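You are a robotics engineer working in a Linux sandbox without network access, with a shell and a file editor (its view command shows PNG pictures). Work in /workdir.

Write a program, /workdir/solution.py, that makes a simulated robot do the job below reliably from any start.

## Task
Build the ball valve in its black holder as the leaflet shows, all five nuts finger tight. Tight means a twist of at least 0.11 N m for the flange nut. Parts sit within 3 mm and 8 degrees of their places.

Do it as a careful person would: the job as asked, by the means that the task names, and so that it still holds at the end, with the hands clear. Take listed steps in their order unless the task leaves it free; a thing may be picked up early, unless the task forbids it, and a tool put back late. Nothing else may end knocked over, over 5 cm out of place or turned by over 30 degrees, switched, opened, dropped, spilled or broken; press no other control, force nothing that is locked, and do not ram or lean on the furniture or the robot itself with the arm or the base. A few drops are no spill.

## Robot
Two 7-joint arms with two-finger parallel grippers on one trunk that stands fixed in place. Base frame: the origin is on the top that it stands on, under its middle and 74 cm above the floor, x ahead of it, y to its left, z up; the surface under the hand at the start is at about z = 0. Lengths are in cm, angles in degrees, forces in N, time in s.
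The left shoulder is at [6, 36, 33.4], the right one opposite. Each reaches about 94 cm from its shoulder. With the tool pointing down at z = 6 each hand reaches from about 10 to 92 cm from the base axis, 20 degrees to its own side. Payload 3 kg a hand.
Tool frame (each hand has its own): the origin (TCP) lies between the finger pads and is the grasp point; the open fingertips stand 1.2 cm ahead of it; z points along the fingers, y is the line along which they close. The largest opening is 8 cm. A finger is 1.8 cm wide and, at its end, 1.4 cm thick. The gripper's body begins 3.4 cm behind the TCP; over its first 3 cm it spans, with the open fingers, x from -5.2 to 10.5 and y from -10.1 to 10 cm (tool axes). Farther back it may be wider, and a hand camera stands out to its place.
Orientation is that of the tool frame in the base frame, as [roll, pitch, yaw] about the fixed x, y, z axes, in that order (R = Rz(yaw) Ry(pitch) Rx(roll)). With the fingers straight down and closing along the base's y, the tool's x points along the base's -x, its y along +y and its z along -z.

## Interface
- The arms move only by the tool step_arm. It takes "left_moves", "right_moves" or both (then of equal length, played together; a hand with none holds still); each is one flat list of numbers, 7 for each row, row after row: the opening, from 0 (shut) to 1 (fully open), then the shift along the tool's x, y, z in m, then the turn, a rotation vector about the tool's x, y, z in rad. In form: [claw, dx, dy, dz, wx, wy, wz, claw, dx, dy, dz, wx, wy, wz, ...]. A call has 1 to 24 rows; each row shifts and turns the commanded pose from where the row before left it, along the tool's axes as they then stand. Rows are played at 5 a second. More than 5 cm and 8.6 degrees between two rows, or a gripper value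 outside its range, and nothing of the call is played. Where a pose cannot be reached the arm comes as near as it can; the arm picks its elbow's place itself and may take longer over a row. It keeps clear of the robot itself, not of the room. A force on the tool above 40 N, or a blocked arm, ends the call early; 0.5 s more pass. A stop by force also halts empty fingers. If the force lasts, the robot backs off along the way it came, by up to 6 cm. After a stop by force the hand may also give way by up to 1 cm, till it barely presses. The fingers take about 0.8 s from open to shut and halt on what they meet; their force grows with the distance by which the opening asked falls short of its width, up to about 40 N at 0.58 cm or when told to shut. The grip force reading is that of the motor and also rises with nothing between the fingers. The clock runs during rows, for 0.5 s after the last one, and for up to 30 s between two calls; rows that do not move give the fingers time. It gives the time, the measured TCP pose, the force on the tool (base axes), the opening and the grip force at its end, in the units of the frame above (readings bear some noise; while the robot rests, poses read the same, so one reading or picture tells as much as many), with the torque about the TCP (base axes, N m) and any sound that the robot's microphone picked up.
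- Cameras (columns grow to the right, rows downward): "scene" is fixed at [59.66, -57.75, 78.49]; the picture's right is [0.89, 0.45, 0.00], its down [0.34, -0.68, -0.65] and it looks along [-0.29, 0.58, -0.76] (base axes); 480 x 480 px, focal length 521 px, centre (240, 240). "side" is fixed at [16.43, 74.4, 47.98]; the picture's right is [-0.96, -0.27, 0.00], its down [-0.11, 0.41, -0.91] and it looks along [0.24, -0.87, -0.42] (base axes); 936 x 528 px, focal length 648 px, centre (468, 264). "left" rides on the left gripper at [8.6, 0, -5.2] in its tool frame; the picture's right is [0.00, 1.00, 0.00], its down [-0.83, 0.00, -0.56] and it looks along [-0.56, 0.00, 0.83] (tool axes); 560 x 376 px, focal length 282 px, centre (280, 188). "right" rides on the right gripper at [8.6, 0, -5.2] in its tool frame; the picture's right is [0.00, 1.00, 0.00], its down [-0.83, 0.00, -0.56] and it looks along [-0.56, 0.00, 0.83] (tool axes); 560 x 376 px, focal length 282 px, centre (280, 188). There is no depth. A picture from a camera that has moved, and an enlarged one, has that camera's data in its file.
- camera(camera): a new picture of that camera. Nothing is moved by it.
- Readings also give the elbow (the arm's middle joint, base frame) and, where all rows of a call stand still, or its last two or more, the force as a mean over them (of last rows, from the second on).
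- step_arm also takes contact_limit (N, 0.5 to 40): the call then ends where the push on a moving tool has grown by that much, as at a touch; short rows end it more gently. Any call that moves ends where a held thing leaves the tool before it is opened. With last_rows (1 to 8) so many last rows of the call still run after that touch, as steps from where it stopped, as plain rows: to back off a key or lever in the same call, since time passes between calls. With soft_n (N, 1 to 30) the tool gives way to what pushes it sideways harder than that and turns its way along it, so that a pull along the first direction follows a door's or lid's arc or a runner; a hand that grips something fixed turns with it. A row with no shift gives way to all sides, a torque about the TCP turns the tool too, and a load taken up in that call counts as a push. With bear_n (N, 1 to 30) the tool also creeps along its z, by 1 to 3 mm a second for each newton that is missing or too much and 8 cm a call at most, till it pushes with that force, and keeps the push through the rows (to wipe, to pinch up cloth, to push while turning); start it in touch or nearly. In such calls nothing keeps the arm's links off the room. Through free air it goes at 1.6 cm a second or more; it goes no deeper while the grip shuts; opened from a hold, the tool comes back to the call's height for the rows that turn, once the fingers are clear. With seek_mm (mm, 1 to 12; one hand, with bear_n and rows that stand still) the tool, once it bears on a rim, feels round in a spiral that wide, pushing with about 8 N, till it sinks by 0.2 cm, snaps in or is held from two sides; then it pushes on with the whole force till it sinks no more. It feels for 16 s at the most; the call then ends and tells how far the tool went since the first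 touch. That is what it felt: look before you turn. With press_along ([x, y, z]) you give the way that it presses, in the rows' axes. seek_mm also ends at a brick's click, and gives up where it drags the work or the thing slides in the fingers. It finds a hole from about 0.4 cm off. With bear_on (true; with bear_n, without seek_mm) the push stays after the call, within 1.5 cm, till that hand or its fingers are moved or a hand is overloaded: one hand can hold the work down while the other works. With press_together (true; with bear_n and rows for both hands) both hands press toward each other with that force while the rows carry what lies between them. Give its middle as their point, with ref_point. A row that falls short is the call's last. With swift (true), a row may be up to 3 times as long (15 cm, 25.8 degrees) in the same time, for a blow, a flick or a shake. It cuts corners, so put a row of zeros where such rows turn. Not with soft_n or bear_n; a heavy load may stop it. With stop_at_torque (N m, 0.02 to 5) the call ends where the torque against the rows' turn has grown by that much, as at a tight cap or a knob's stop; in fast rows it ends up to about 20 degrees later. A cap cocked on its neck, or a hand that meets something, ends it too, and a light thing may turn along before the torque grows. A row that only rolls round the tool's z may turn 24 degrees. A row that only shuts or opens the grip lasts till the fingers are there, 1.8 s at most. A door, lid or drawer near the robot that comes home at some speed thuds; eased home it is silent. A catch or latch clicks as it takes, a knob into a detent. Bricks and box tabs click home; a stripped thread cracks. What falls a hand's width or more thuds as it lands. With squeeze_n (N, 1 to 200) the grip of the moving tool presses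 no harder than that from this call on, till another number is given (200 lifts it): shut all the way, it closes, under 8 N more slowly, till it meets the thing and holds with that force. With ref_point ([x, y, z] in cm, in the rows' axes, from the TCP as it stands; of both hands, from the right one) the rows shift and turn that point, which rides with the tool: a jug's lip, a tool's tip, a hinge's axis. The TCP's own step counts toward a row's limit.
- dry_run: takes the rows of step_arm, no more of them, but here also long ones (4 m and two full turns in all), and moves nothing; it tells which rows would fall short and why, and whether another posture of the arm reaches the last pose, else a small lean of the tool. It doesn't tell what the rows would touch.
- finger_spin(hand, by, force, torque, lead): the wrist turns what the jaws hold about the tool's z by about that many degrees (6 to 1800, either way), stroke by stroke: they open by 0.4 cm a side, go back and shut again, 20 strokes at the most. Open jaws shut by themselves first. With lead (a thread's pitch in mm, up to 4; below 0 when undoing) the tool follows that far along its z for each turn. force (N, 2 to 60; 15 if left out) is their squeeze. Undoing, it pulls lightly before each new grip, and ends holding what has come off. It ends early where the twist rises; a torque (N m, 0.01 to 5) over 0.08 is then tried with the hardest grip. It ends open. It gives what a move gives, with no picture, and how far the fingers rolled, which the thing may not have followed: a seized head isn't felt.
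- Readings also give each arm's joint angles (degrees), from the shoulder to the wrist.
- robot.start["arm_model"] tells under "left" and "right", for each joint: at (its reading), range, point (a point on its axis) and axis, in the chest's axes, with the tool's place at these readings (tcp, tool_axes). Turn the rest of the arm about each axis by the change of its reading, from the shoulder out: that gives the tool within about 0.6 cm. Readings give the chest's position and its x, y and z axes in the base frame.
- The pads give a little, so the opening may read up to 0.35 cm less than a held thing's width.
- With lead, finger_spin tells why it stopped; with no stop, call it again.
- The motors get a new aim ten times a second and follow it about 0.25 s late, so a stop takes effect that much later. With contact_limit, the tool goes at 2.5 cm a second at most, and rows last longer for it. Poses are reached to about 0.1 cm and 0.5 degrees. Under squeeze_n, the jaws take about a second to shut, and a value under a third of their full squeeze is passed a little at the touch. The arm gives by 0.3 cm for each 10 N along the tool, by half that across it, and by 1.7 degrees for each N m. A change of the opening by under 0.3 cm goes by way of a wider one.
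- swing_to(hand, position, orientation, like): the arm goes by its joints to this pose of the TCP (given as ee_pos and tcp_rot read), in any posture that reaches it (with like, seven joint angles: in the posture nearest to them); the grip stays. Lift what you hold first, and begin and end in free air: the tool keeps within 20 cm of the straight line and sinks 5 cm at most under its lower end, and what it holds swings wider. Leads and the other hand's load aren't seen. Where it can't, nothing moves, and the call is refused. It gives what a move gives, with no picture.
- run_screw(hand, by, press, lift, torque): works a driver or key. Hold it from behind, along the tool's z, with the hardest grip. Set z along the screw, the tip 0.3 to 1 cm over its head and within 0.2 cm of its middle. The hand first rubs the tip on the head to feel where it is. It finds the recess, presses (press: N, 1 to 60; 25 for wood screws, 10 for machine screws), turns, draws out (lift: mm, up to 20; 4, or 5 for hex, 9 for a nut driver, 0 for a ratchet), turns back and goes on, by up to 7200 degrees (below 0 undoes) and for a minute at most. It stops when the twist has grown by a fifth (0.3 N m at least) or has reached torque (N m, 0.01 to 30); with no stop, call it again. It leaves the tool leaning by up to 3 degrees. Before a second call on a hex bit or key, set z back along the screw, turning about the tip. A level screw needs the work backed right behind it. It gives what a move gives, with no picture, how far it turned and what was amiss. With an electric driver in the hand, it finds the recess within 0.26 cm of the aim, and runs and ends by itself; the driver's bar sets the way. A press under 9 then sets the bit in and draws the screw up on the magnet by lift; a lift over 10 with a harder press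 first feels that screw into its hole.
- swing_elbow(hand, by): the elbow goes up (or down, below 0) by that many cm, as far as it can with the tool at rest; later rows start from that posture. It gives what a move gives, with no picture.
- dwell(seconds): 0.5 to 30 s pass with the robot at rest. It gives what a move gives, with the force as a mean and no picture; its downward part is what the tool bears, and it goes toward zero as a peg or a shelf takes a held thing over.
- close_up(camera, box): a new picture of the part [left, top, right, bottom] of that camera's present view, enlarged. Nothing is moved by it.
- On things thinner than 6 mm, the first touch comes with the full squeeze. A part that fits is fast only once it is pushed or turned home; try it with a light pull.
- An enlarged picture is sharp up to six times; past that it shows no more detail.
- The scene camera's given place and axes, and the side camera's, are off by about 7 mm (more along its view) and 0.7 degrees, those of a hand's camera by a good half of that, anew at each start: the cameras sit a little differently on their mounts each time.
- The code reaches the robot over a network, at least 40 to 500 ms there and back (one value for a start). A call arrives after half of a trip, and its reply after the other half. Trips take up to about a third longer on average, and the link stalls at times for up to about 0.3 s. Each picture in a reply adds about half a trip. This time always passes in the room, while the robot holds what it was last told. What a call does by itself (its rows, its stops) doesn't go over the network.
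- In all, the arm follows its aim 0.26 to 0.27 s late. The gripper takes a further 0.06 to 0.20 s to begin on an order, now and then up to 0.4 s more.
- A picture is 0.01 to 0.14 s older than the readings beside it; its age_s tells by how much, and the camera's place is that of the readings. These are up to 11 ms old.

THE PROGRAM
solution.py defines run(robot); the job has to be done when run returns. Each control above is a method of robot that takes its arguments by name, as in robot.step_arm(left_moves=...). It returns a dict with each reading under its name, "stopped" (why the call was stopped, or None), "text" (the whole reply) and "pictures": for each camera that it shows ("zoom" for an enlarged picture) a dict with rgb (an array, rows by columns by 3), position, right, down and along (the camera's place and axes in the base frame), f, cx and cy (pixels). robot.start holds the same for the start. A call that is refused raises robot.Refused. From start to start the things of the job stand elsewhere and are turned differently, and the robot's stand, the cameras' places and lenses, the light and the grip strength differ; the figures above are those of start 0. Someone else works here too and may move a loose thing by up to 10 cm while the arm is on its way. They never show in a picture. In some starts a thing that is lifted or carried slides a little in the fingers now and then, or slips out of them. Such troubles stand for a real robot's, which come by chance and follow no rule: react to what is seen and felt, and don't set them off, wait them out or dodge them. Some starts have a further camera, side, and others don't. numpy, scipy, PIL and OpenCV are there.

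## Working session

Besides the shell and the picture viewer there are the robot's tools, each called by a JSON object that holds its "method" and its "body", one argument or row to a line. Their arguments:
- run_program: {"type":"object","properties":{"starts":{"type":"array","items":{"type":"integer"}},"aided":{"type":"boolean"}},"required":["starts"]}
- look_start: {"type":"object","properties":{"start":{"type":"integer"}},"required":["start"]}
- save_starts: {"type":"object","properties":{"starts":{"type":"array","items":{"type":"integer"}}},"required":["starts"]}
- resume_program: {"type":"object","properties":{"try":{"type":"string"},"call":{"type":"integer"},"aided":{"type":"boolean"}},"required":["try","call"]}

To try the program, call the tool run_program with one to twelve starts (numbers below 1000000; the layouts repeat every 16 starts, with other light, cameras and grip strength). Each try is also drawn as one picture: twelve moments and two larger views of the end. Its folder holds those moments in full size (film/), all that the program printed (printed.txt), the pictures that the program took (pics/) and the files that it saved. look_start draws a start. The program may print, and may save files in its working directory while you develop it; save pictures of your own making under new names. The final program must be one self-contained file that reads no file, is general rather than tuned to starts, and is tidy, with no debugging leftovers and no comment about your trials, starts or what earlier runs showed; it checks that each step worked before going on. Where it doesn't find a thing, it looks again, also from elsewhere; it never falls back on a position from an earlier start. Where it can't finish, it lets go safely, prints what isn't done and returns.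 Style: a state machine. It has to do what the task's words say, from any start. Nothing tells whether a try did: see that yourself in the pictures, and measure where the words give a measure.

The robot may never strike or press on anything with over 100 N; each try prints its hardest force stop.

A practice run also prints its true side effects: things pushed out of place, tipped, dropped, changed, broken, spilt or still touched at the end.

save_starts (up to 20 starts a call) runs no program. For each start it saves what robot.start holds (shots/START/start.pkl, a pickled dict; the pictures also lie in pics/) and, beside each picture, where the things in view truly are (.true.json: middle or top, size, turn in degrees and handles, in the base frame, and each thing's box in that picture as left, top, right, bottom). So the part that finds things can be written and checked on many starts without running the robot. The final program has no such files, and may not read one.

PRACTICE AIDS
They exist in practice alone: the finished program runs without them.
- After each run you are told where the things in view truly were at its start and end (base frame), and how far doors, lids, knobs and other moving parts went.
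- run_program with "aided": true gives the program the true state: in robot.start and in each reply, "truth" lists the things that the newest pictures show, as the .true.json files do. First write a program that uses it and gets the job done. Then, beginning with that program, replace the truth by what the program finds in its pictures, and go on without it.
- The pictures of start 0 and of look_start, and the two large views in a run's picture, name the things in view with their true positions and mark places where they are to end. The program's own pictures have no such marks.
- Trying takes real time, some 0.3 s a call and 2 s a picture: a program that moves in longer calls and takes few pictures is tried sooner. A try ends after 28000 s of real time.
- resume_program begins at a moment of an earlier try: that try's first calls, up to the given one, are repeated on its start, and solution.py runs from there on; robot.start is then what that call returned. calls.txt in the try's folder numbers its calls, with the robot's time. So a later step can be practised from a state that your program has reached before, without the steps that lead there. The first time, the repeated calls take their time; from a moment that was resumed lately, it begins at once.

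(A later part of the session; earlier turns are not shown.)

```bash
cd /workdir; cat src/j_grips.py src/c_parts.py
```

```text
# ---------------------------------------------------------------- grips

FINGERTIP = 1.2
HOVER = 4.5


@dataclass
class Pinch:
    """Where a part may be taken between the fingers, in the part's own frame."""
    centre: tuple
    width: float
    face: tuple  # half the level length and half the height of the faces that the pads meet
    depth: float  # how far the fingertips should reach past the centre
    slants: tuple  # pitches of the hand about the line along which the fingers close
    yaws: tuple = (0,)
    cost: float = 0.0


def either_way(*angles):
    return tuple(sorted({sign * angle for angle in angles for sign in (1, -1)}))


LEVEL, LEANING = either_way(0, 4, 8, 12), either_way(0, 10, 20, 30, 40)
STEEP = either_way(45, 55, 65, 80, 100, 120, 135)  # for parts that lie on their side or upside down
ALL_ROUND = tuple(range(0, 180, 15))
PINCHES = {
    SEAT: [Pinch((0, 0, 1.5), 0.62, (1.2, 0.38), 0.6, LEANING, (90,)),
           Pinch((0, 0, 0.9), 3.8, (0.3, 0.5), 0.5, STEEP, cost=0.5)],
    BALL: [Pinch((0, 0, 7.0), 0.81, (0.4, 0.45), 0.4, LEANING, (0, 90)),
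           Pinch((0, 0, 5.3), 1.19, (0, 1.0), 0.7, STEEP + either_way(35), ALL_ROUND, 0.8)],
    THRUST_WASHER: [Pinch((0, 0, 0), 2.2, (0, 0.135), 0.45, LEVEL + either_way(20))],
    GASKET: [Pinch((x, 0, 0), 5.6, (0.6, 0.1), 0.5, LEVEL + either_way(20), cost=cost) for x, cost in ((3.0, 0), (0, 1))],
    BONNET: [Pinch((0, 0, 1.65), 2.8, (0, 0.6), 0.25, LEANING, ALL_ROUND)],
    NUT: [Pinch((0, 0, 0.05), 1.3, (0.35, 0.5), 0.25, LEANING),
          Pinch((0, 0, 0.05), 1.5, (0, 0.5), 0.25, LEANING, (30,), 0.5),
          Pinch((0, 0, -0.1), 1.66, (0, 0.45), 0.4, STEEP + either_way(35), (0, 30), 0.5)],
    PACKING_RING: [Pinch((0, 0, 0), 2.0, (0, 0.37), 0.22, LEANING + STEEP)],
    BUSH: [Pinch((0, 0, 0.25), 2.73, (0, 0.37), 0.3, LEANING + STEEP)],
    LEVER: [Pinch((x, 0, 0), 1.93, (0.9, 0.26), 0.6, LEANING, (yaw,), cost)
            for x, yaw, cost in ((-2.8, 0, 0), (-1.6, 0, 0.5), (0, 0, 1), (-2.8, 180, 2))],
    STEEL_WASHER: [Pinch((0, 0, 0), 2.15, (0, 0.1), 0.3, LEVEL)],
}


class Grip:
    """One pinch with one attitude of the hand.  tool is the hand's pose in the part's frame."""

    def __init__(self, kind, pinch, yaw, slant):
        self.width, self.centre = pinch.width, np.array(pinch.centre, float)
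        self.cost = pinch.cost + abs(slant) / 90
        self.thin = pinch.face[1] < 0.15
        self.full_bite = min(2 * pinch.face[1], 0.6)
        level = frame(pinch.centre) @ turn(Z, yaw)
        self.face = apply(level, [(a * pinch.face[0], 0, b * pinch.face[1])
                                  for a in (-1, 0, 1) for b in np.linspace(-1, 1, 7)])
        steep = slant not in LEANING + LEVEL
        self.tool = level @ pointing(0, slant) @ shift(0 if steep else 0.4 * np.clip(slant / 30, -1, 1), 0,
                                                       pinch.depth - FINGERTIP)
        away = -self.tool[:3, 2] if steep else Z
        fingers = Shape(finger_blocks(pinch.width + 0.1), 5.0)
        for _ in range(30):
            deeper = frame(-0.1 * away) @ self.tool
            if max(fingers.depth(apply(inverse(deeper), kind.shape.rims[0])).max(),
                   kind.shape.depth(apply(deeper, finger_points(pinch.width + 0.1))).max()) < 0:
                break
            self.tool = frame(0.05 * away) @ self.tool

    def bite(self, held):
        """How deep the faces lie between the pads, as a share of a full bite.  held: the part in the tool's frame."""
        x, _, z = apply(held, self.face).T
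        return min(np.minimum(0.9 - np.abs(x), FINGERTIP - z).max() / self.full_bite, 1.0)

    def centred(self, held):
        """The part's pose in the tool's frame once the pads have closed on it."""
        centre = apply(held, self.centre)
        squared = align(held[:3, :3] @ self.tool[:3, 1], Y)
        return frame(centre * [1, 0, 1]) @ squared @ frame(-centre) @ held


@functools.cache
def grips_of(kind):
    grips = [Grip(kind, pinch, yaw, slant) for pinch in PINCHES[kind] for yaw in pinch.yaws for slant in pinch.slants]
    return [grip for grip in grips if grip.bite(inverse(grip.tool)) > 0.35]


@dataclass(eq=False)
class Reach:
    """A pose of the tool for picking or placing, and the pose of the part that goes with it."""
    tool: np.ndarray
    part: np.ndarray
    cost: float
    lift: float  # how much higher the hand has to stay so as to touch nothing
    grip: Grip
    opening: float
    arm: Arm = None
    joints: np.ndarray = None

    def like(self, other):
        return self.arm is other.arm and angle_between(self.tool[:3, 2], other.tool[:3, 2]) < 15 \
            and angle_of(inverse(self.tool) @ other.tool) < 50


def lean_cost(tools):
    return np.degrees(np.arccos(np.clip(-tools[:, 2, 2], -1, 1))) / 70


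def pick_options(grip, poses, terrain):
    """The ways to close this grip on a part; poses are all the same to the eye."""
    tools = poses @ grip.tool
    usable = (tools[:, 2, 2] < -0.6) & (np.abs(tools[:, 2, 1]) < 0.6)
    poses, tools, found = poses[usable], tools[usable], {}
    for spare, extra in ((0.6, 0.4), (1.4, 0.0)) if usable.any() else ():
        gaps = terrain.hand_gaps(tools, grip.width, grip.width + spare)
        lifts = np.maximum((-0.07 if grip.thin else 0.08) - gaps[:, 0], 0)
        costs = grip.cost + extra + lean_cost(tools) + (gaps[:, 1:] + lifts[:, None] < -0.02) @ [0.6, 0.2]
        for k, (pose, tool, lift, cost) in enumerate(zip(poses, tools, lifts, costs)):
            bite = grip.bite(inverse(shift(z=lift) @ tool) @ pose)
            cost += 2.5 * (1 - bite)
            if bite > 0.35 and (k not in found or cost < found[k].cost):
                found[k] = Reach(tool, pose, cost, lift, grip, grip.width + spare)
    return list(found.values())


def place_options(grip, held, goals, release, terrain):
    """The ways to bring the held part to one of the goals, or to no more than release above it.

    goals holds the poses and what each of them costs.
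    """
    tools = goals[0] @ inverse(held)
    usable = (tools[:, 2, 2] < -0.3) & (np.abs(tools[:, 2, 1]) < 0.6)
    poses, tools = goals[0][usable], tools[usable]
    if not usable.any():
        return []
    lifts = np.maximum(0.1 - terrain.hand_gaps(tools, grip.width, grip.width + 0.8), 0)
    tight = lifts[:, 1] > release
    chosen = np.where(tight, lifts[:, 0], lifts[:, 1])
    costs = 0.4 * tight + 0.15 * (lifts[:, 2] > release) + 0.6 * chosen / release + 0.5 * lean_cost(tools)
    costs += goals[1][usable]
    return [Reach(tool, pose, cost, lift, grip, grip.width + 0.8)
            for tool, pose, cost, lift in zip(tools, poses, costs, chosen) if lift <= release]


def reachable(arm, options, near, above):
    """Those of the options that the arm reaches, also from so far above, with their postures; the best first."""
    if not options:
        return []
    tools = np.array([shift(z=option.lift) @ option.tool for option in options])
    joints, margins = arm.postures(np.concatenate([tools, shift(z=above) @ tools]))
    joints, margins = joints[:len(tools)], margins.reshape(2, -1).min(0)
    costs = 0.06 * np.maximum(18 - margins, 0) + 0.06 * np.abs(joints - near).max(1)
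    found = [replace(option, cost=option.cost + cost, arm=arm, joints=posture)
             for option, cost, posture, margin in zip(options, costs, joints, margins) if margin > 4]
    return sorted(found, key=lambda option: option.cost)


def diverse(options, count):
    """The best options, passing over those that are much like a better one."""
    chosen = []
    for option in sorted(options, key=lambda option: option.cost):
        if len(chosen) < count and not any(option.like(other) for other in chosen):
            chosen.append(option)
    return chosen


def plan(bench, kind, pose, goals, release, terrain):
    """Ways to pick the part from which the same arm can bring it to one of the goals, the best first."""
    poses, choices, plans = pose @ np.array(kind.twins), [], []
    for grip in grips_of(kind):
        picks = pick_options(grip, poses, terrain)
        places = place_options(grip, inverse(grip.tool), goals, release, terrain) if picks else []
        if places:
            choices.append((min(pick.cost for pick in picks) + min(place.cost for place in places), picks, places))
    for least, picks, places in sorted(choices, key=lambda choice: choice[0]):
        if len(diverse(plans, 6)) == 6 and least > min(option.cost for option in plans) - 0.2:
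            break
        for arm in bench.arms:
            starts = reachable(arm, picks, arm.joints, 10)
            ends = reachable(arm, places, arm.joints, 8) if starts else []
            for start in starts if ends else []:
                onward = min(end.cost + 0.08 * np.abs(end.joints - start.joints).max() for end in ends)
                plans.append(replace(start, cost=start.cost + onward + bench.awkwardness(arm, pose[:3, 3])))
    return diverse(plans, 6)


def spin_options(bench, nut, home, terrain):
    """Upright poses of the hand round a nut that is home, from which it can roll half a stroke either way."""
    grip = min(grips_of(NUT), key=lambda grip: grip.cost)
    rolls = np.array([turn(Z, roll) for roll in np.linspace(-0.5, 0.7, 7) * STROKE])
    options = []
    for yaw in range(0, 360, 10):
        tool = home @ turn(Z, yaw) @ grip.tool
        gaps = terrain.hand_gaps(tool @ rolls, 1.3, 2.1).min(0)
        if gaps[0] > 0:
            options.append(Reach(tool, nut, (gaps[1:] < 0) @ [1.0, 0.3], nut[2, 3] - home[2, 3], grip, 2.1))
    found = []
    for arm in [arm for arm in bench.arms if not arm.steadying]:
        for option in reachable(arm, options, arm.joints, 10):
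            room = min(option.joints[6] - arm.chain.low[6], arm.chain.high[6] - option.joints[6])
            if np.degrees(room) > STROKE:
                found.append(replace(option, cost=option.cost + bench.awkwardness(arm, nut[:3, 3])))
    return diverse(found, 4)


def steadying_options(bench, lever, terrain):
    """Ways to hold the lever's end from beyond it, which leave room for the other hand above the stem."""
    pinch = Pinch((2.7, 0, 0), 1.93, (0.9, 0.26), 0.6, ())
    arm = max(bench.arms, key=lambda arm: arm.base @ lever[:3, 0])
    options = []
    for (yaw, side), slant in itertools.product(((0, 1), (180, -1)), (35, 45, 55, 65, 75)):
        grip = Grip(LEVER, pinch, yaw, side * slant)
        if terrain.hand_gaps(lever[None] @ grip.tool, 4.0)[0, 2] > 0:
            options.append(Reach(lever @ grip.tool, lever, abs(slant - 60) / 30 + 0.5 * (side > 0), 0.0, grip, 4.0))
    return reachable(arm, options, arm.joints, 10)
# ---------------------------------------------------------------- the holder, its trays and the leaflet
# The holder's frame: x along the pipe, y toward the leaflet, z = 0 on the table.

CORNERS = ((1, 1), (-1, -1), (1, -1), (-1, 1))
STUDS = [(3.5 * a, 1.9 * b) for a, b in CORNERS]
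FLANGE = rectangle(9, 5.6, 0.95)
ON_SIDE = turn(Y, 90)


def holder_shape(outlines):
    """The holder with the housing; without outlines, only its round marks count as edges."""
    top = "t" if outlines else ""
    cavity = (rectangle(4.75, 4.2),)
    return Shape([
        Slab(rectangle(15.8, 9.8), 0, 1.3, edges=top),
        Slab(rectangle(5.8, 5.2), 1.3, 5.6, cavity, ""),
        Slab(FLANGE, 5.55, 6.25, cavity, top + "h" * outlines),
        Slab(hexagon(3.2), 2.4, 5.9, edges="", pose=shift(z=4) @ ON_SIDE),
        Slab(hexagon(3.2), -5.9, -2.4, edges="", pose=shift(z=4) @ ON_SIDE),
        Slab(circle(1.38), 1.3, 2.1, edges="t"),
        *[Slab(circle(0.97, 6.8 * a, 3.8 * b), 1.3, 1.35, edges="t") for a, b in CORNERS],
        *[Slab(circle(0.8, *stud), 6.3, 8.55, edges="s") for stud in STUDS],
        *[Slab(circle(0.6, *stud), 8.5, 8.72, edges="t") for stud in STUDS],
    ], 0.3 if outlines else 0.12)


HOLDER, HOLDER_MARKS = holder_shape(True), holder_shape(False)


def fittings(*entries):
    return Shape([Slab(outline, 0.8, top) for outline, top in entries], 1.0)


SEAT_RACKS, BALL_CUP = ((-16.5, -6.5), (-23, -6.5)), (-31, -6.5)
TRAYS = Shape([Slab(rectangle(26, 23, x=x), 0, 0.8) for x in (-25.5, 25.5)], 1.0)
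RACKS = fittings((rectangle(4.2, 4.6, 0.3, *BALL_CUP), 4.6), *[(rectangle(1.7, 4.9, 0.3, *at), 2.1) for at in SEAT_RACKS])
PEGS = fittings(*[(rectangle(0.6, 4, 0, x, 4), 1.7) for x in (-29.6, -24.4)],
                (circle(1.5, -16.5, 1), 1.6), (circle(1.15, -16.5, 1), 2.15),
                (circle(1.2, -16.5, 7.5), 1.6), (circle(0.7, -16.5, 7.5), 2.05),
                *[(circle(0.7, 15.9 + 4.8 * k, 1.5), 1.25) for k in range(5)],
                *[(circle(1.1, x, -6), 1.2) for x in (29, 34.5)],
                *[(rectangle(0.6, 1.6, 0, x, 7.75), 1.6) for x in (19, 28.5)],
                *[(circle(0.7, x + 12.2 * a, 10.7 * b), 0.85) for x in (-25.5, 25.5) for a, b in CORNERS])

# The leaflet's frame lies in the middle of its lower edge.
LEAFLET = Shape([Slab(rectangle(42, 30, y=15), -0.3, 0, edges="t", pose=turn(X, 60))], 1.0)
LEAFLET_STAND = Shape([Slab(rectangle(42, 19.5 - y, y=(19.5 + y) / 2), 0, min(1.9 * y + 1.9, 27), edges="")
                       for y in range(14)], 2.0)

# ---------------------------------------------------------------- the robot's own bodies


def block(x, y, z):
    return Slab(rectangle(x[1] - x[0], y[1] - y[0], 0, np.mean(x), np.mean(y)), *z, edges="")


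def finger_blocks(opening):
    return [block((-half, half), sorted((side * opening / 2, side * (opening / 2 + thickness))), z)
            for side in (1, -1)
            for half, thickness, z in ((0.9, 1.2, (-0.6, 1.2)), (1.0, 2.0, (-2.2, -0.6)), (1.1, 2.6, (-3.6, -2.2)))]


HAND_BLOCKS = [
    block((-2.1, 2.1), (-10.1, 10.1), (-6, -3.5)), block((-3.2, 3.2), (-10.1, 10.1), (-11, -6)),
    block((-5.2, -2.8), (-1.6, 1.6), (-8, -4.5)),
    block((2, 8), (-0.8, 0.8), (-9.5, -6.6)), block((7.5, 10.8), (-1.4, 1.4), (-8.2, -4.9)),
    block((-4.6, 4.6), (-4.6, 4.6), (-16, -11)), block((-7.5, 7.5), (-7.5, 7.5), (-30, -15)),
]
CAMERA = frame((8.63, 0, -5.15), np.array([[0, 1, 0], [-0.8267, 0, -0.5627], [-0.5627, 0, 0.8267]]).T)
TRUNK = Shape([Slab(circle(10), 0, 8), block((-8, 6.5), (-4, 4), (7, 10)), Slab(circle(5), 0, 60)], 2.0)
ARM_FOOT = Shape([Slab(rectangle(24, 19, 7, x=-4), 0, 6), Slab(circle(14), 0, 45)], 2.0)

# ---------------------------------------------------------------- the loose parts


@dataclass(eq=False)
class Kind:
    """One sort of part.  Its frame stands upright, with the origin where the part is best recognised."""
    name: str
    colour: str
    shape: Shape
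    twins: list  # turns that leave the part looking the same
    rests: list  # attitudes in which it may be found
    clarity: float  # the share of its edges that a picture usually bears out
    grain: float = 0.07  # how finely its edges are searched for
    focus: tuple = (0, 0, 0)  # the point that has to be put in place most exactly

    @property
    def reach(self):
        return float(np.linalg.norm(self.shape.hull, axis=1).max())

    def lowest(self, pose):
        return float(apply(pose, self.shape.hull)[:, 2].min())


def spun(attitudes, step, period=360):
    return [turn(Z, yaw) @ attitude for attitude in attitudes for yaw in np.arange(0, period, step)]


def ring(name, colour, diameter, bore, height, clarity):
    shape = Shape([Slab(circle(diameter), -height / 2, height / 2, (circle(bore),), "th" + "bs" * (height > 0.5))], 0.1)
    return Kind(name, colour, shape, spun([UPRIGHT, FLIPPED], 15),
                [UPRIGHT] + spun([turn(Y, 20), turn(Y, 40)], 30) + spun([ON_SIDE] * (height > 0.5), 20, 180), clarity)


UPRIGHT, FLIPPED = np.eye(4), turn(X, 180)
STUD_HOLES = [circle(0.93, *stud) for stud in STUDS]

SEAT = Kind("seat", "white",
            Shape([Slab(rectangle(3.8, 3.8, 0.58), -0.31, 0.31, (circle(2.25),), pose=ON_SIDE)]),
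            spun([turn(X, roll) for roll in (0, 90, 180, 270)], 180),
            spun([UPRIGHT], 10, 180) + spun([ON_SIDE], 10, 90), 0.68, 0.1)
BALL = Kind("ball", "steel",
            BallShape([Slab(circle(0.93), -2.39, -1.8, edges="bs"), Slab(circle(1.75), 1.4, 1.83, edges="t"),
                       Slab(circle(1.19), 1.83, 6.54, edges="ts"), Slab(rectangle(0.81, 0.81), 6.54, 7.46, edges="ts"),
                       Slab(circle(0.77), 7.46, 9.15, edges="ts")], 1.81, 1.97),
            spun([UPRIGHT], 180),
            spun([UPRIGHT], 15, 180) + spun([turn(Y, 99) @ turn(Z, roll) for roll in (0, 90)], 7.5), 0.55, 0.14)
THRUST_WASHER = ring("thrust washer", "black", 2.2, 1.3, 0.27, 0.78)
GASKET = Kind("gasket", "green",
              Shape([Slab(FLANGE, -0.1, 0.1, (rectangle(4.5, 3.92), *STUD_HOLES), "th")], 0.2),
              spun([UPRIGHT, FLIPPED], 180), spun([UPRIGHT, turn(Y, 11), turn(Y, -11)], 7.5, 180), 0.8, 0.15)
BONNET = Kind("bonnet", "brass",
              Shape([Slab(FLANGE, -0.75, 0, STUD_HOLES), Slab(circle(2.8), 0, 2.25, (circle(2.06),), "tsh")], 0.2),
              spun([UPRIGHT], 180), spun([UPRIGHT], 7.5, 180), 0.66, 0.15)
NUT = Kind("nut", "steel",
           Shape([Slab(circle(1.66), -0.6, -0.5, (circle(0.87),), "tbh"),
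                  Slab(hexagon(1.3), -0.5, 0.55, (circle(0.87),), "tsh")], 0.1),
           spun([UPRIGHT], 60),
           spun([UPRIGHT, FLIPPED], 15, 60) + spun([turn(Y, 101) @ turn(Z, 30)], 15)
           + spun([turn(Y, 38) @ turn(Z, roll) for roll in (0, 30)], 30), 0.63)
PACKING_RING = ring("packing ring", "white", 2.0, 1.27, 0.74, 0.85)
BUSH = Kind("gland bush", "brass",
            Shape([Slab(circle(1.88), -0.65, -0.15, edges="bs"), Slab(circle(2.73), -0.15, 0.62, (circle(1.25),))], 0.1),
            spun([UPRIGHT], 15), [UPRIGHT, FLIPPED] + spun([turn(Y, 20), turn(Y, 40), ON_SIDE], 30), 0.83)
HUB = -7.32
LEVER = Kind("lever", "red",
             Shape([Slab(rectangle(7.72, 1.93, 0.25), -0.26, 0.26, edges="tb"),
                    Slab(rectangle(3.2, 1.58, x=-5), -0.18, 0.18, edges="t"),
                    Slab(circle(2.56, HUB), -0.49, 0.49, (rectangle(0.86, 0.86, x=HUB),))], 0.15),
             [UPRIGHT, FLIPPED], spun([UPRIGHT, turn(X, 28), turn(X, -28)], 7.5), 0.7, 0.15, (HUB, 0, 0))
STEEL_WASHER = ring("steel washer", "steel", 2.15, 0.95, 0.2, 0.85)
KINDS = (SEAT, BALL, THRUST_WASHER, GASKET, BONNET, NUT, PACKING_RING, BUSH, LEVER, STEEL_WASHER)
```

```bash
cd /workdir; cat src/d_vision.py src/e_finding.py
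```

```text
# ---------------------------------------------------------------- pictures and edge fitting


class View:
    """A picture and its camera's pose.

    Pixels that bulky things cover are masked out; blockers are bodies close to what is looked at.
    """

    def __init__(self, picture, mount=None):
        self.rgb = np.ascontiguousarray(picture["rgb"])
        self.f = picture["f"]
        self.centre = np.array([picture["cx"], picture["cy"]]) - 0.5
        axes = np.column_stack([picture["right"], picture["down"], picture["along"]])
        self.reported = frame(picture["position"], Rotation.from_matrix(axes).as_matrix())
        self.pose = self.reported if mount is None else self.reported @ mount
        self.size = np.array(self.rgb.shape[1::-1])
        self.masked = np.zeros(self.rgb.shape[:2], np.uint8)
        self.blockers = []
        self._gradients, self._responses = {}, {}

    @property
    def eye(self):
        return self.pose[:3, 3]

    def project(self, points):
        local = (np.asarray(points, float) - self.eye) @ self.pose[:3, :3]
        return local[..., :2] / np.maximum(local[..., 2:], 1e-3) * self.f + self.centre

    def ray(self, pixels):
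        xy = (np.asarray(pixels, float) - self.centre) / self.f
        return np.concatenate([xy, np.ones_like(xy[..., :1])], axis=-1) @ self.pose[:3, :3].T

    def on_level(self, pixels, z):
        ray = self.ray(pixels)
        return self.eye + ray * (z - self.eye[2]) / np.minimum(ray[..., 2:], -1e-3)

    def scale(self, point):
        """Pixels to the cm at a point."""
        return self.f / max((point - self.eye) @ self.pose[:3, 2], 1.0)

    def silhouette(self, slabs, pose):
        covered = np.zeros_like(self.masked)
        for slab in slabs:
            points = apply(pose, slab.hull())
            ahead = (points - self.eye) @ self.pose[:3, 2]
            if ahead.max() > 1:
                farthest = points[np.argmax(ahead)]
                share = np.clip((ahead.max() - 1) / np.maximum(ahead.max() - ahead, 1e-6), 0, 1)
                pixels = self.project(farthest + share[:, None] * (points - farthest))
                cv2.fillConvexPoly(covered, cv2.convexHull(np.round(pixels).astype(np.int32)), 1)
        return covered

    def mask(self, slabs, pose, margin=0):
        """Mask what the slabs cover, and so many pixels round it."""
        self.masked |= cv2.dilate(self.silhouette(slabs, pose), np.ones((2 * margin + 1,) * 2, np.uint8))

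    def shows(self, points, margin=3):
        pixels = self.project(points)
        shown = ((pixels > margin) & (pixels < self.size - 1 - margin)).all(-1)
        shown[shown] = self.masked[tuple(pixels[shown].astype(int).T[::-1])] == 0
        for shape, pose in self.blockers:
            back = inverse(pose)
            shown[shown] = ~shape.hides(apply(back, points[shown]), apply(back, self.eye))
        return shown

    def without(self, shape, others=()):
        """The same picture with this shape no longer among the blockers, and with further ones."""
        view = copy.copy(self)
        view.blockers = [body for body in self.blockers if body[0] is not shape] + list(others)
        return view

    def rgb_at(self, points):
        return self.rgb[tuple(np.round(self.project(points)).astype(int).T[::-1])].astype(np.float32)

    def colours(self, rgb):
        """Which of these pixels of the picture are plainly green, red or of brass."""
        sample = self.rgb[::8, ::8].astype(np.float32) + 6
        red, green, blue = np.moveaxis(rgb.astype(np.float32) + 6, -1, 0)
        blue = blue * np.clip(np.median(sample[..., 1] / sample[..., 2]), 0.8, 1.15)
        is_red = (red > 1.7 * green) & (green < 1.35 * blue)
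        return {"green": (green > 1.15 * blue) & (green > 1.25 * red),
                "red": is_red,
                "brass": (red > 1.35 * blue) & (red > 0.85 * green) & ~is_red}

    def gradients(self, blur, zoom=1.0):
        if (blur, zoom) not in self._gradients:
            image = np.sqrt(self.rgb.astype(np.float32) + 8) * 20
            image = cv2.GaussianBlur(cv2.resize(image, None, fx=zoom, fy=zoom, interpolation=cv2.INTER_AREA), (0, 0), blur)
            self._gradients[blur, zoom] = [cv2.Sobel(image, cv2.CV_32F, *order) * (blur / 8) for order in ((1, 0), (0, 1))]
        return self._gradients[blur, zoom]

    def responses(self, zoom):
        """For eight directions, how surely an edge runs across each pixel of the shrunken picture."""
        if zoom not in self._responses:
            gx, gy = self.gradients(0.9, zoom)
            xx, xy, yy = (gx * gx).sum(-1), (gx * gy).sum(-1), (gy * gy).sum(-1)
            maps = []
            for angle in np.arange(8) * np.pi / 8:
                c, s = float(np.cos(angle)), float(np.sin(angle))
                strength = np.sqrt(np.maximum(4 * (c * c * xx + 2 * c * s * xy + s * s * yy) - 3 * (xx + yy), 0))
                worth = strength / (strength + 6)
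                maps.append(np.pad(worth - 0.5 * cv2.blur(worth, (9, 9)), 1))
            self._responses[zoom] = np.array(maps)
        return self._responses[zoom]

    def sweep(self, shape, pose, offsets, grain):
        """The summed edge response of the shape at each offset from the pose, and its number of points."""
        points, _, normals = self.model_edges(shape, pose)
        step = len(points) // 120 + 1
        zoom = min(1.0, round(1 / (grain * self.scale(pose[:3, 3])), 1) or 0.1)
        maps = self.responses(zoom)
        direction = np.round(np.arctan2(normals[::step, 1], normals[::step, 0]) * 8 / np.pi).astype(int) % 8
        local = ((points[::step] - self.eye) @ self.pose[:3, :3]).astype(np.float32)
        moved = (offsets @ self.pose[:3, :3]).astype(np.float32)
        gain = np.float32(self.f * zoom) / np.maximum(local[:, 2, None] + moved[:, 2], 1)
        column, row = (np.clip((local[:, k, None] + moved[:, k]) * gain + float((self.centre[k] + 0.5) * zoom + 1),
                               0, maps.shape[2 - k] - 1).astype(np.int32) for k in (0, 1))
        index = (direction[:, None] * maps.shape[1] + row) * maps.shape[2] + column
        return maps.ravel()[index].sum(0) * step, len(points)

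    def edge_strength(self, pixels, normals, blur):
        """The contrast across the normals at these pixels (n, k, 2), less that along them."""
        gx, gy = (cv2.remap(g, pixels.astype(np.float32), None, cv2.INTER_LINEAR) for g in self.gradients(blur))
        nx, ny = normals[:, 0, None, None], normals[:, 1, None, None]
        across = ((gx * nx + gy * ny) ** 2).sum(-1)
        along = ((gy * nx - gx * ny) ** 2).sum(-1)
        return np.sqrt(np.maximum(across - 3 * along, 0))

    def model_edges(self, shape, pose):
        """The shape's edge points that show here, their pixels and their normals in the picture."""
        points, tangents = shape.edges(apply(inverse(pose), self.eye))
        points, tangents = apply(pose, points), tangents @ pose[:3, :3].T
        shown = self.shows(points)
        points, tangents = points[shown], tangents[shown]
        pixels = self.project(points)
        direction = unit(self.project(points + 0.01 * tangents) - pixels)
        return points, pixels, direction[:, ::-1] * [1, -1]

    def match(self, pixels, normals, reach):
        """For each model edge, the offset of the likeliest picture edge within reach, and its weight."""
        blur = 1.0 if reach < 8 else 1.6
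        offsets = np.linspace(-reach, reach, 2 * int(np.ceil(reach / blur * 1.5)) + 1)
        strength = self.edge_strength(pixels[:, None] + offsets[:, None] * normals[:, None], normals, blur)
        before, here, after = strength[:, :-2], strength[:, 1:-1], strength[:, 2:]
        worth = here / (here + 6) * (here > before) * (here >= after) * (here > 0.8)
        best = np.argmax(worth * np.exp(-(offsets[1:-1] / reach) ** 2), axis=1)
        rows = np.arange(len(pixels))
        a, b, c = before[rows, best], here[rows, best], after[rows, best]
        fine = np.clip((c - a) / (2 * np.maximum(2 * b - a - c, 1e-6)), -0.5, 0.5)
        return offsets[best + 1] + fine * (offsets[1] - offsets[0]), worth[rows, best]

    def sensitivity(self, points, normals):
        """How many pixels each edge moves along its normal per cm that its point moves."""
        local = (points - self.eye) @ self.pose[:3, :3]
        inward = -(normals * local[:, :2]).sum(1) / local[:, 2]
        return np.c_[normals, inward] * (self.f / local[:, 2:]) @ self.pose[:3, :3].T


def grid(radius, step, heights=(0.0,)):
    """Offsets that fill a level disc at each of the heights."""
    ticks = np.arange(-round(radius / step), round(radius / step) + 1) * step
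    offsets = np.array(list(itertools.product(ticks, ticks, heights)))
    return offsets[np.hypot(offsets[:, 0], offsets[:, 1]) <= radius + step / 2]


def search(shape, poses, views, offsets, grain):
    """Each pose moved by the offset that best puts its edges on those in the views; the best comes first."""
    found = []
    for pose in poses:
        sums, counts = zip(*(view.sweep(shape, pose, offsets, grain) for view in views))
        scores = (np.sum(sums, axis=0) - 0.1 * sum(counts)) / np.sqrt(sum(counts) + 20)
        found.append((float(scores.max()), frame(offsets[np.argmax(scores)]) @ pose))
    return sorted(found, key=lambda entry: -entry[0])


def fit(shape, pose, views, spread, reaches=(0.3, 0.2, 0.12, 0.07, 0.05), prior=None):
    """Pull the shape's edges onto those in the views.

    spread gives how far the pose may plausibly lie from the prior: three shifts (cm) and three turns
    (degrees) along the base axes, or a 6 x 6 matrix whose columns are such steps (cm and rad).
    """
    prior = pose if prior is None else prior
    if np.ndim(spread) == 1:
        spread = np.diag(np.r_[spread[:3], np.radians(spread[3:])])
    for reach in reaches:
        blocks = []
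        for view in views:
            points, pixels, normals = view.model_edges(shape, pose)
            if len(points) >= 5:
                limit = max(2.5, reach * view.scale(pose[:3, 3]))
                offsets, worth = view.match(pixels, normals, limit)
                gain = view.sensitivity(points, normals)
                slopes = np.c_[gain, np.cross(points - pose[:3, 3], gain)]
                blocks.append(np.c_[np.c_[slopes, offsets] / limit, worth])
        if not blocks:
            break
        rows = np.vstack(blocks)
        moved = np.r_[pose[:3, 3] - prior[:3, 3], rotvec(pose @ inverse(prior))]
        amounts = robust_solve(rows[:, :6] @ spread, rows[:, 6] + rows[:, :6] @ moved, rows[:, 7], rows[:, 6])
        pose = nudged(prior, spread @ amounts)
    return pose


def robust_solve(slopes, offsets, worth, misfit):
    """Least squares that shrugs off stray matches; each unknown has a prior of one."""
    for width in (1.0, 0.6, 0.4, 0.3, 0.25):
        weights = 4 * worth / (1 + (misfit / width) ** 2) ** 1.5
        normal = slopes.T @ (slopes * weights[:, None]) + np.eye(slopes.shape[1])
        amounts = np.linalg.solve(normal, slopes.T @ (weights * offsets))
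        misfit = offsets - slopes @ amounts
    return amounts


def support(shape, pose, views, slack=0.04):
    """The share of the shape's visible edges that the views bear out."""
    found = []
    for view in views:
        points, pixels, normals = view.model_edges(shape, pose)
        if len(points) >= 5:
            limit = max(1.0, slack * view.scale(pose[:3, 3]))
            offsets, worth = view.match(pixels, normals, 2 * limit + 1)
            found.append(np.minimum(2.5 * worth, 1) * np.exp(-(offsets / limit) ** 4 / 2))
    found = np.concatenate(found + [np.zeros(5)])
    return float(found.mean())


def calibrate(views, holder):
    """Find each hand camera's true mount and the holder's pose from each hand's views of the holder."""
    hands = list(views)
    guesses = [holder @ turn(Z, degrees) for degrees in (-3, -1.5, 0, 1.5, 3)]
    marks = HOLDER.rims[0, ::5]
    seen = {}
    for view in itertools.chain(*views.values()):
        view.pose = view.reported
        pose = search(HOLDER, guesses, [view], grid(2.0, 0.15), 0.15)[0][1]
        pose = fit(HOLDER_MARKS, pose, [view], (0.3, 0.3, 0.6, 1, 1, 1), (0.25, 0.15, 0.1))
        seen[view] = view.project(apply(pose, marks))
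    spread = np.r_[1, 1, 0, 0, 0, 0.05, np.tile(np.repeat([0.5, 0.01], 3), len(hands))]
    steps, guess = np.zeros(len(spread)), holder
    for reach in (None, None, 0.15, 0.1, 0.07, 0.05, 0.05):
        blocks = []
        for k, hand in enumerate(hands):
            for view in views[hand]:
                view.pose = view.reported @ nudged(np.eye(4), steps[6 * k + 6:6 * k + 12])
                limit = max(2.5, (reach or 0.3) * view.scale(holder[:3, 3]))
                if reach:
                    points, pixels, normals = view.model_edges(HOLDER_MARKS, holder)
                    offsets, worth = view.match(pixels, normals, limit)
                else:
                    points, normals = np.repeat(apply(holder, marks), 2, axis=0), np.tile(np.eye(2), (len(marks), 1))
                    offsets = (seen[view] - view.project(points[::2])).ravel()
                    worth = np.ones(len(points))
                gain = view.sensitivity(points, normals)
                slopes = np.zeros((len(points), len(spread)))
                slopes[:, :6] = np.c_[gain, np.cross(points - holder[:3, 3], gain)]
                slopes[:, 6 * k + 6:6 * k + 12] = -np.c_[gain @ view.pose[:3, :3],
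                                                         np.cross(points - view.eye, gain) @ view.pose[:3, :3]]
                blocks.append(np.c_[np.c_[slopes, offsets] / limit, worth])
        rows = np.vstack(blocks)
        slopes, offsets, worth = rows[:, :-2], rows[:, -2], rows[:, -1]
        steps = spread * robust_solve(slopes * spread, offsets + slopes @ steps, worth, offsets * bool(reach))
        holder = nudged(guess, steps[:6])
    return {hand: nudged(np.eye(4), steps[6 * k + 6:6 * k + 12]) for k, hand in enumerate(hands)}, holder


def locate(kind, views, point, radius, ground):
    """The pose of a part of this kind near the point, and the merit of that find."""
    radius += 0.25 * min(kind.reach - 1, 3)
    heights = np.arange(0, 1.7, 2.5 * kind.grain) if len(views) > 1 else (0.0, 0.8)
    floor = ground.height(point + grid(radius + 1, 1.0)).min()
    poses = [shift(*point[:2], floor - kind.lowest(rest)) @ rest for rest in kind.rests]
    found = search(kind.shape, poses, views, grid(radius, 2 * kind.grain, heights), 1.5 * kind.grain)
    spread = (0.2, 0.2, 0.3, 12, 12, 12) if len(views) > 1 else (0.2, 0.2, 0.1, 4, 4, 12)
    tilts = [round(tilt_of(pose)) for _, pose in found]
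    leaders = [pose for k, (_, pose) in enumerate(found) if k < 3 or tilts[k] not in tilts[:k]]
    return best_fit(kind, leaders, views, spread)


def best_fit(kind, poses, views, spread):
    reaches = kind.grain * np.array([3, 2.2, 1.5, 1, 0.7])
    fits = [fit(kind.shape, pose, views, spread, reaches) for pose in poses]
    return max(((pose, merit(kind, pose, views)) for pose in fits), key=lambda entry: entry[1])


def merit(kind, pose, views):
    """About 1 where the views show such a part in that pose, and well under 0.7 where they do not."""
    shown = max(view.shows(apply(pose, kind.shape.rims[0, ::3])).mean() for view in views)
    worth = support(kind.shape, pose, views) / kind.clarity * min(1.0, shown / 0.35)
    return worth if has_colour(kind, pose, views) else 0.6 * worth


def has_colour(kind, pose, views):
    """Whether the part's faces have its colour.  Brass may flare up white, and steel mirrors anything."""
    points, _, sides, faces = kind.shape.rims
    shades, shares = [], []
    for view in views:
        eye = apply(inverse(pose), view.eye)
        facing = ((eye - points) * faces).sum(1) > 0
        inner = apply(pose, (points - 0.18 * sides)[facing])
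        outer = pose[:3, 3] + np.pad(circle(2 * kind.reach + 1).sample(0.5)[0], ((0, 0), (0, 1)))
        inner, outer = (view.rgb_at(spots[view.shows(spots)]) for spots in (inner, outer))
        if len(inner) > 5:
            shades.append(np.median(inner.sum(1)) / np.median(outer.sum(1)) if len(outer) > 5 else 1.0)
            shares.append({name: pixels.mean() for name, pixels in view.colours(inner).items()})
    if not shades:
        return False
    strongest = {name: max(share[name] for share in shares) for name in shares[0]}
    if kind.colour in strongest:
        return strongest[kind.colour] > 0.3 or (kind.colour == "brass" and min(shades) > 1.25)
    if max(strongest.values()) > 0.5:
        return False
    return (max(shades) < 0.75) == (kind.colour == "black") or kind in (NUT, BALL)


def settled(kind, pose, views, ground):
    """The pose made exact if the part plainly stands flat on a level surface."""
    under = ground.height(apply(pose, kind.shape.rims[0]))
    for rest in (UPRIGHT, FLIPPED):
        tilt = align((pose @ rest)[:3, 2], Z)
        level = frame(pose[:3, 3], (tilt @ pose)[:3, :3])
        level[2, 3] += under.max() - kind.lowest(level)
        if np.ptp(under) < 0.1 and angle_of(tilt) < 20 / np.sqrt(kind.reach) and distance(level, pose) < 0.3:
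            level, worth = best_fit(kind, [level], views, (0.2, 0.2, 0.02, 0, 0, 10))
            if worth > merit(kind, pose, views) - 0.12:
                return level
    return pose


def blobs(view, colour, least_area, height):
    """The middles of the patches of this colour that are at least so many square cm, the largest first."""
    mask = view.colours(cv2.blur(view.rgb, (3, 3)))[colour].astype(np.uint8) & (1 - view.masked)
    _, _, stats, middles = cv2.connectedComponentsWithStats(cv2.morphologyEx(mask, cv2.MORPH_CLOSE, np.ones((5, 5))))
    points = view.on_level(middles[1:], height)
    areas = stats[1:, cv2.CC_STAT_AREA] / np.array([view.scale(point) ** 2 for point in points])
    return [points[k] for k in np.argsort(-areas) if areas[k] > least_area]


def knots(view):
    """Points of the table round which edges run every way, each with its strength."""
    scale = view.scale(view.on_level(view.centre, 1.0))
    zoom = min(1.0, round(10 / scale, 1))
    gx, gy = view.gradients(0.9, zoom)
    damping = 1 / (np.sqrt((gx * gx + gy * gy).sum(-1)) + 3)
    xx, xy, yy = (cv2.GaussianBlur((a * b).sum(-1) * damping, (0, 0), 0.7 * scale * zoom)
                  for a, b in ((gx, gx), (gx, gy), (gy, gy)))
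    strength = (xx + yy) / 2 - np.hypot((xx - yy) / 2, xy)
    peaks = (strength == ndimage.maximum_filter(strength, int(1.1 * scale * zoom) | 1)) & (strength > 1.2)
    points = view.on_level((np.argwhere(peaks)[:, ::-1] + 0.5) / zoom - 0.5, 1.2)
    shown = view.shows(points, 8)
    return list(zip(strength[peaks][shown], points[shown]))


@dataclass(eq=False)
class Spot:
    """Something that lies about: for each kind that it might be, its pose and the merit of that guess."""
    point: np.ndarray
    guesses: dict
    views: list = field(default_factory=list)  # the close views, once it has been examined

    LUMP = Shape([Slab(circle(1.5), -0.6, 0.4)])

    @property
    def kind(self):
        best = max(self.guesses, key=self.merit)
        return best if self.merit(best) > 0.7 else None

    @property
    def pose(self):
        return frame(self.point) if self.kind is None else self.guesses[self.kind][0]

    @property
    def body(self):
        return self.LUMP if self.kind is None else self.kind.shape, self.pose

    def merit(self, kind):
        return self.guesses[kind][1] if kind in self.guesses else 0.0

    def promise(self, kind):
        return 1.6 * self.merit(kind) - 0.6 * max(map(self.merit, self.guesses))

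    def covers(self, point, margin):
        shape, pose = self.body
        return shape.depth(apply(inverse(pose), point * [1, 1, 0] + np.outer(np.arange(0, 12, 0.3), Z))).max() > -margin


def guess(kinds, views, point, radius, ground):
    return Spot(point, {kind: locate(kind, views, point, radius, ground) for kind in kinds})


def find_spots(views, area, known, wanted, ground):
    """The spots in these views that are not known yet, as guesses among the wanted kinds.

    area holds points that cover the part of the table that counts.
    """
    def showing(point):
        shown = [view for view in views if view.shows(point[None], 8)[0]]
        return sorted(shown, key=lambda view: np.linalg.norm(view.project(point) - view.centre))[:2]

    def strongest_knots():
        return sorted((knot for view in views for knot in knots(view)
                       if np.linalg.norm(area - knot[1], axis=1).min() < 3), key=lambda knot: -knot[0])

    found = []
    for kind in [kind for kind in (GASKET, LEVER, BONNET) if kind in wanted]:
        if kind is BONNET:
            points = [point for _, point in strongest_knots()]
        else:
            points = [point for view in views for point in blobs(view, kind.colour, 5, 1.3)[:1]]
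        spots = [guess([kind], showing(point), point, 1.5, ground) for point in points[:25] if showing(point)]
        best = max(spots, key=lambda spot: spot.merit(kind), default=None)
        if best and best.kind:
            found.append(best)
            for view in views:
                view.mask(kind.shape.solids, best.pose, 3)
    small = [kind for kind in wanted if kind not in (GASKET, LEVER, BONNET)]
    for strength, point in strongest_knots():
        kinds = small if strength > 3 else [kind for kind in small if kind is STEEL_WASHER]
        if kinds and not any(spot.covers(point, 0.5) for spot in known + found):
            found.append(guess(kinds, showing(point), point, 1.2, ground))
    return found


def find_holder(view):
    """The holder's pose, with its y axis away from the robot, or None."""
    brightness = view.rgb.max(-1).astype(np.float32)

    def surroundings(point):
        pixels = view.project(point * [1, 1, 0] + np.c_[circle(11).sample(0.5)[0], np.ones(68)])
        return np.percentile(cv2.remap(brightness, pixels[None].astype(np.float32), None, cv2.INTER_LINEAR,
                                       borderMode=cv2.BORDER_REPLICATE), 30)

    found = [search(HOLDER, [shift(*point[:2]) @ turn(Z, yaw) for yaw in range(0, 180, 6)], [view], grid(4, 0.3), 0.25)[0]
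             for point in sorted(blobs(view, "brass", 8, 4.5), key=surroundings)[:3]]
    if not found:
        return None
    pose = fit(HOLDER, max(found, key=lambda entry: entry[0])[1], [view], (0.5, 0.5, 0, 0, 0, 4), (0.6, 0.4, 0.3))
    if support(HOLDER, pose, [view], 0.25) < 0.6:
        return None
    return pose if pose[:2, 1] @ pose[:2, 3] > 0 else pose @ turn(Z, 180)


def find_leaflet(views, holder):
    """The leaflet's pose behind the holder, or None."""
    guesses = [holder @ shift(y=20) @ turn(Z, yaw) for yaw in np.arange(-16, 17, 2)]
    pose = search(LEAFLET, guesses, views, grid(17, 0.5), 0.5)[0][1]
    pose = fit(LEAFLET, pose, views, (1, 1, 0, 0, 0, 2), (0.8, 0.5, 0.4))
    return pose if support(LEAFLET, pose, views, 0.4) > 0.5 else None
```

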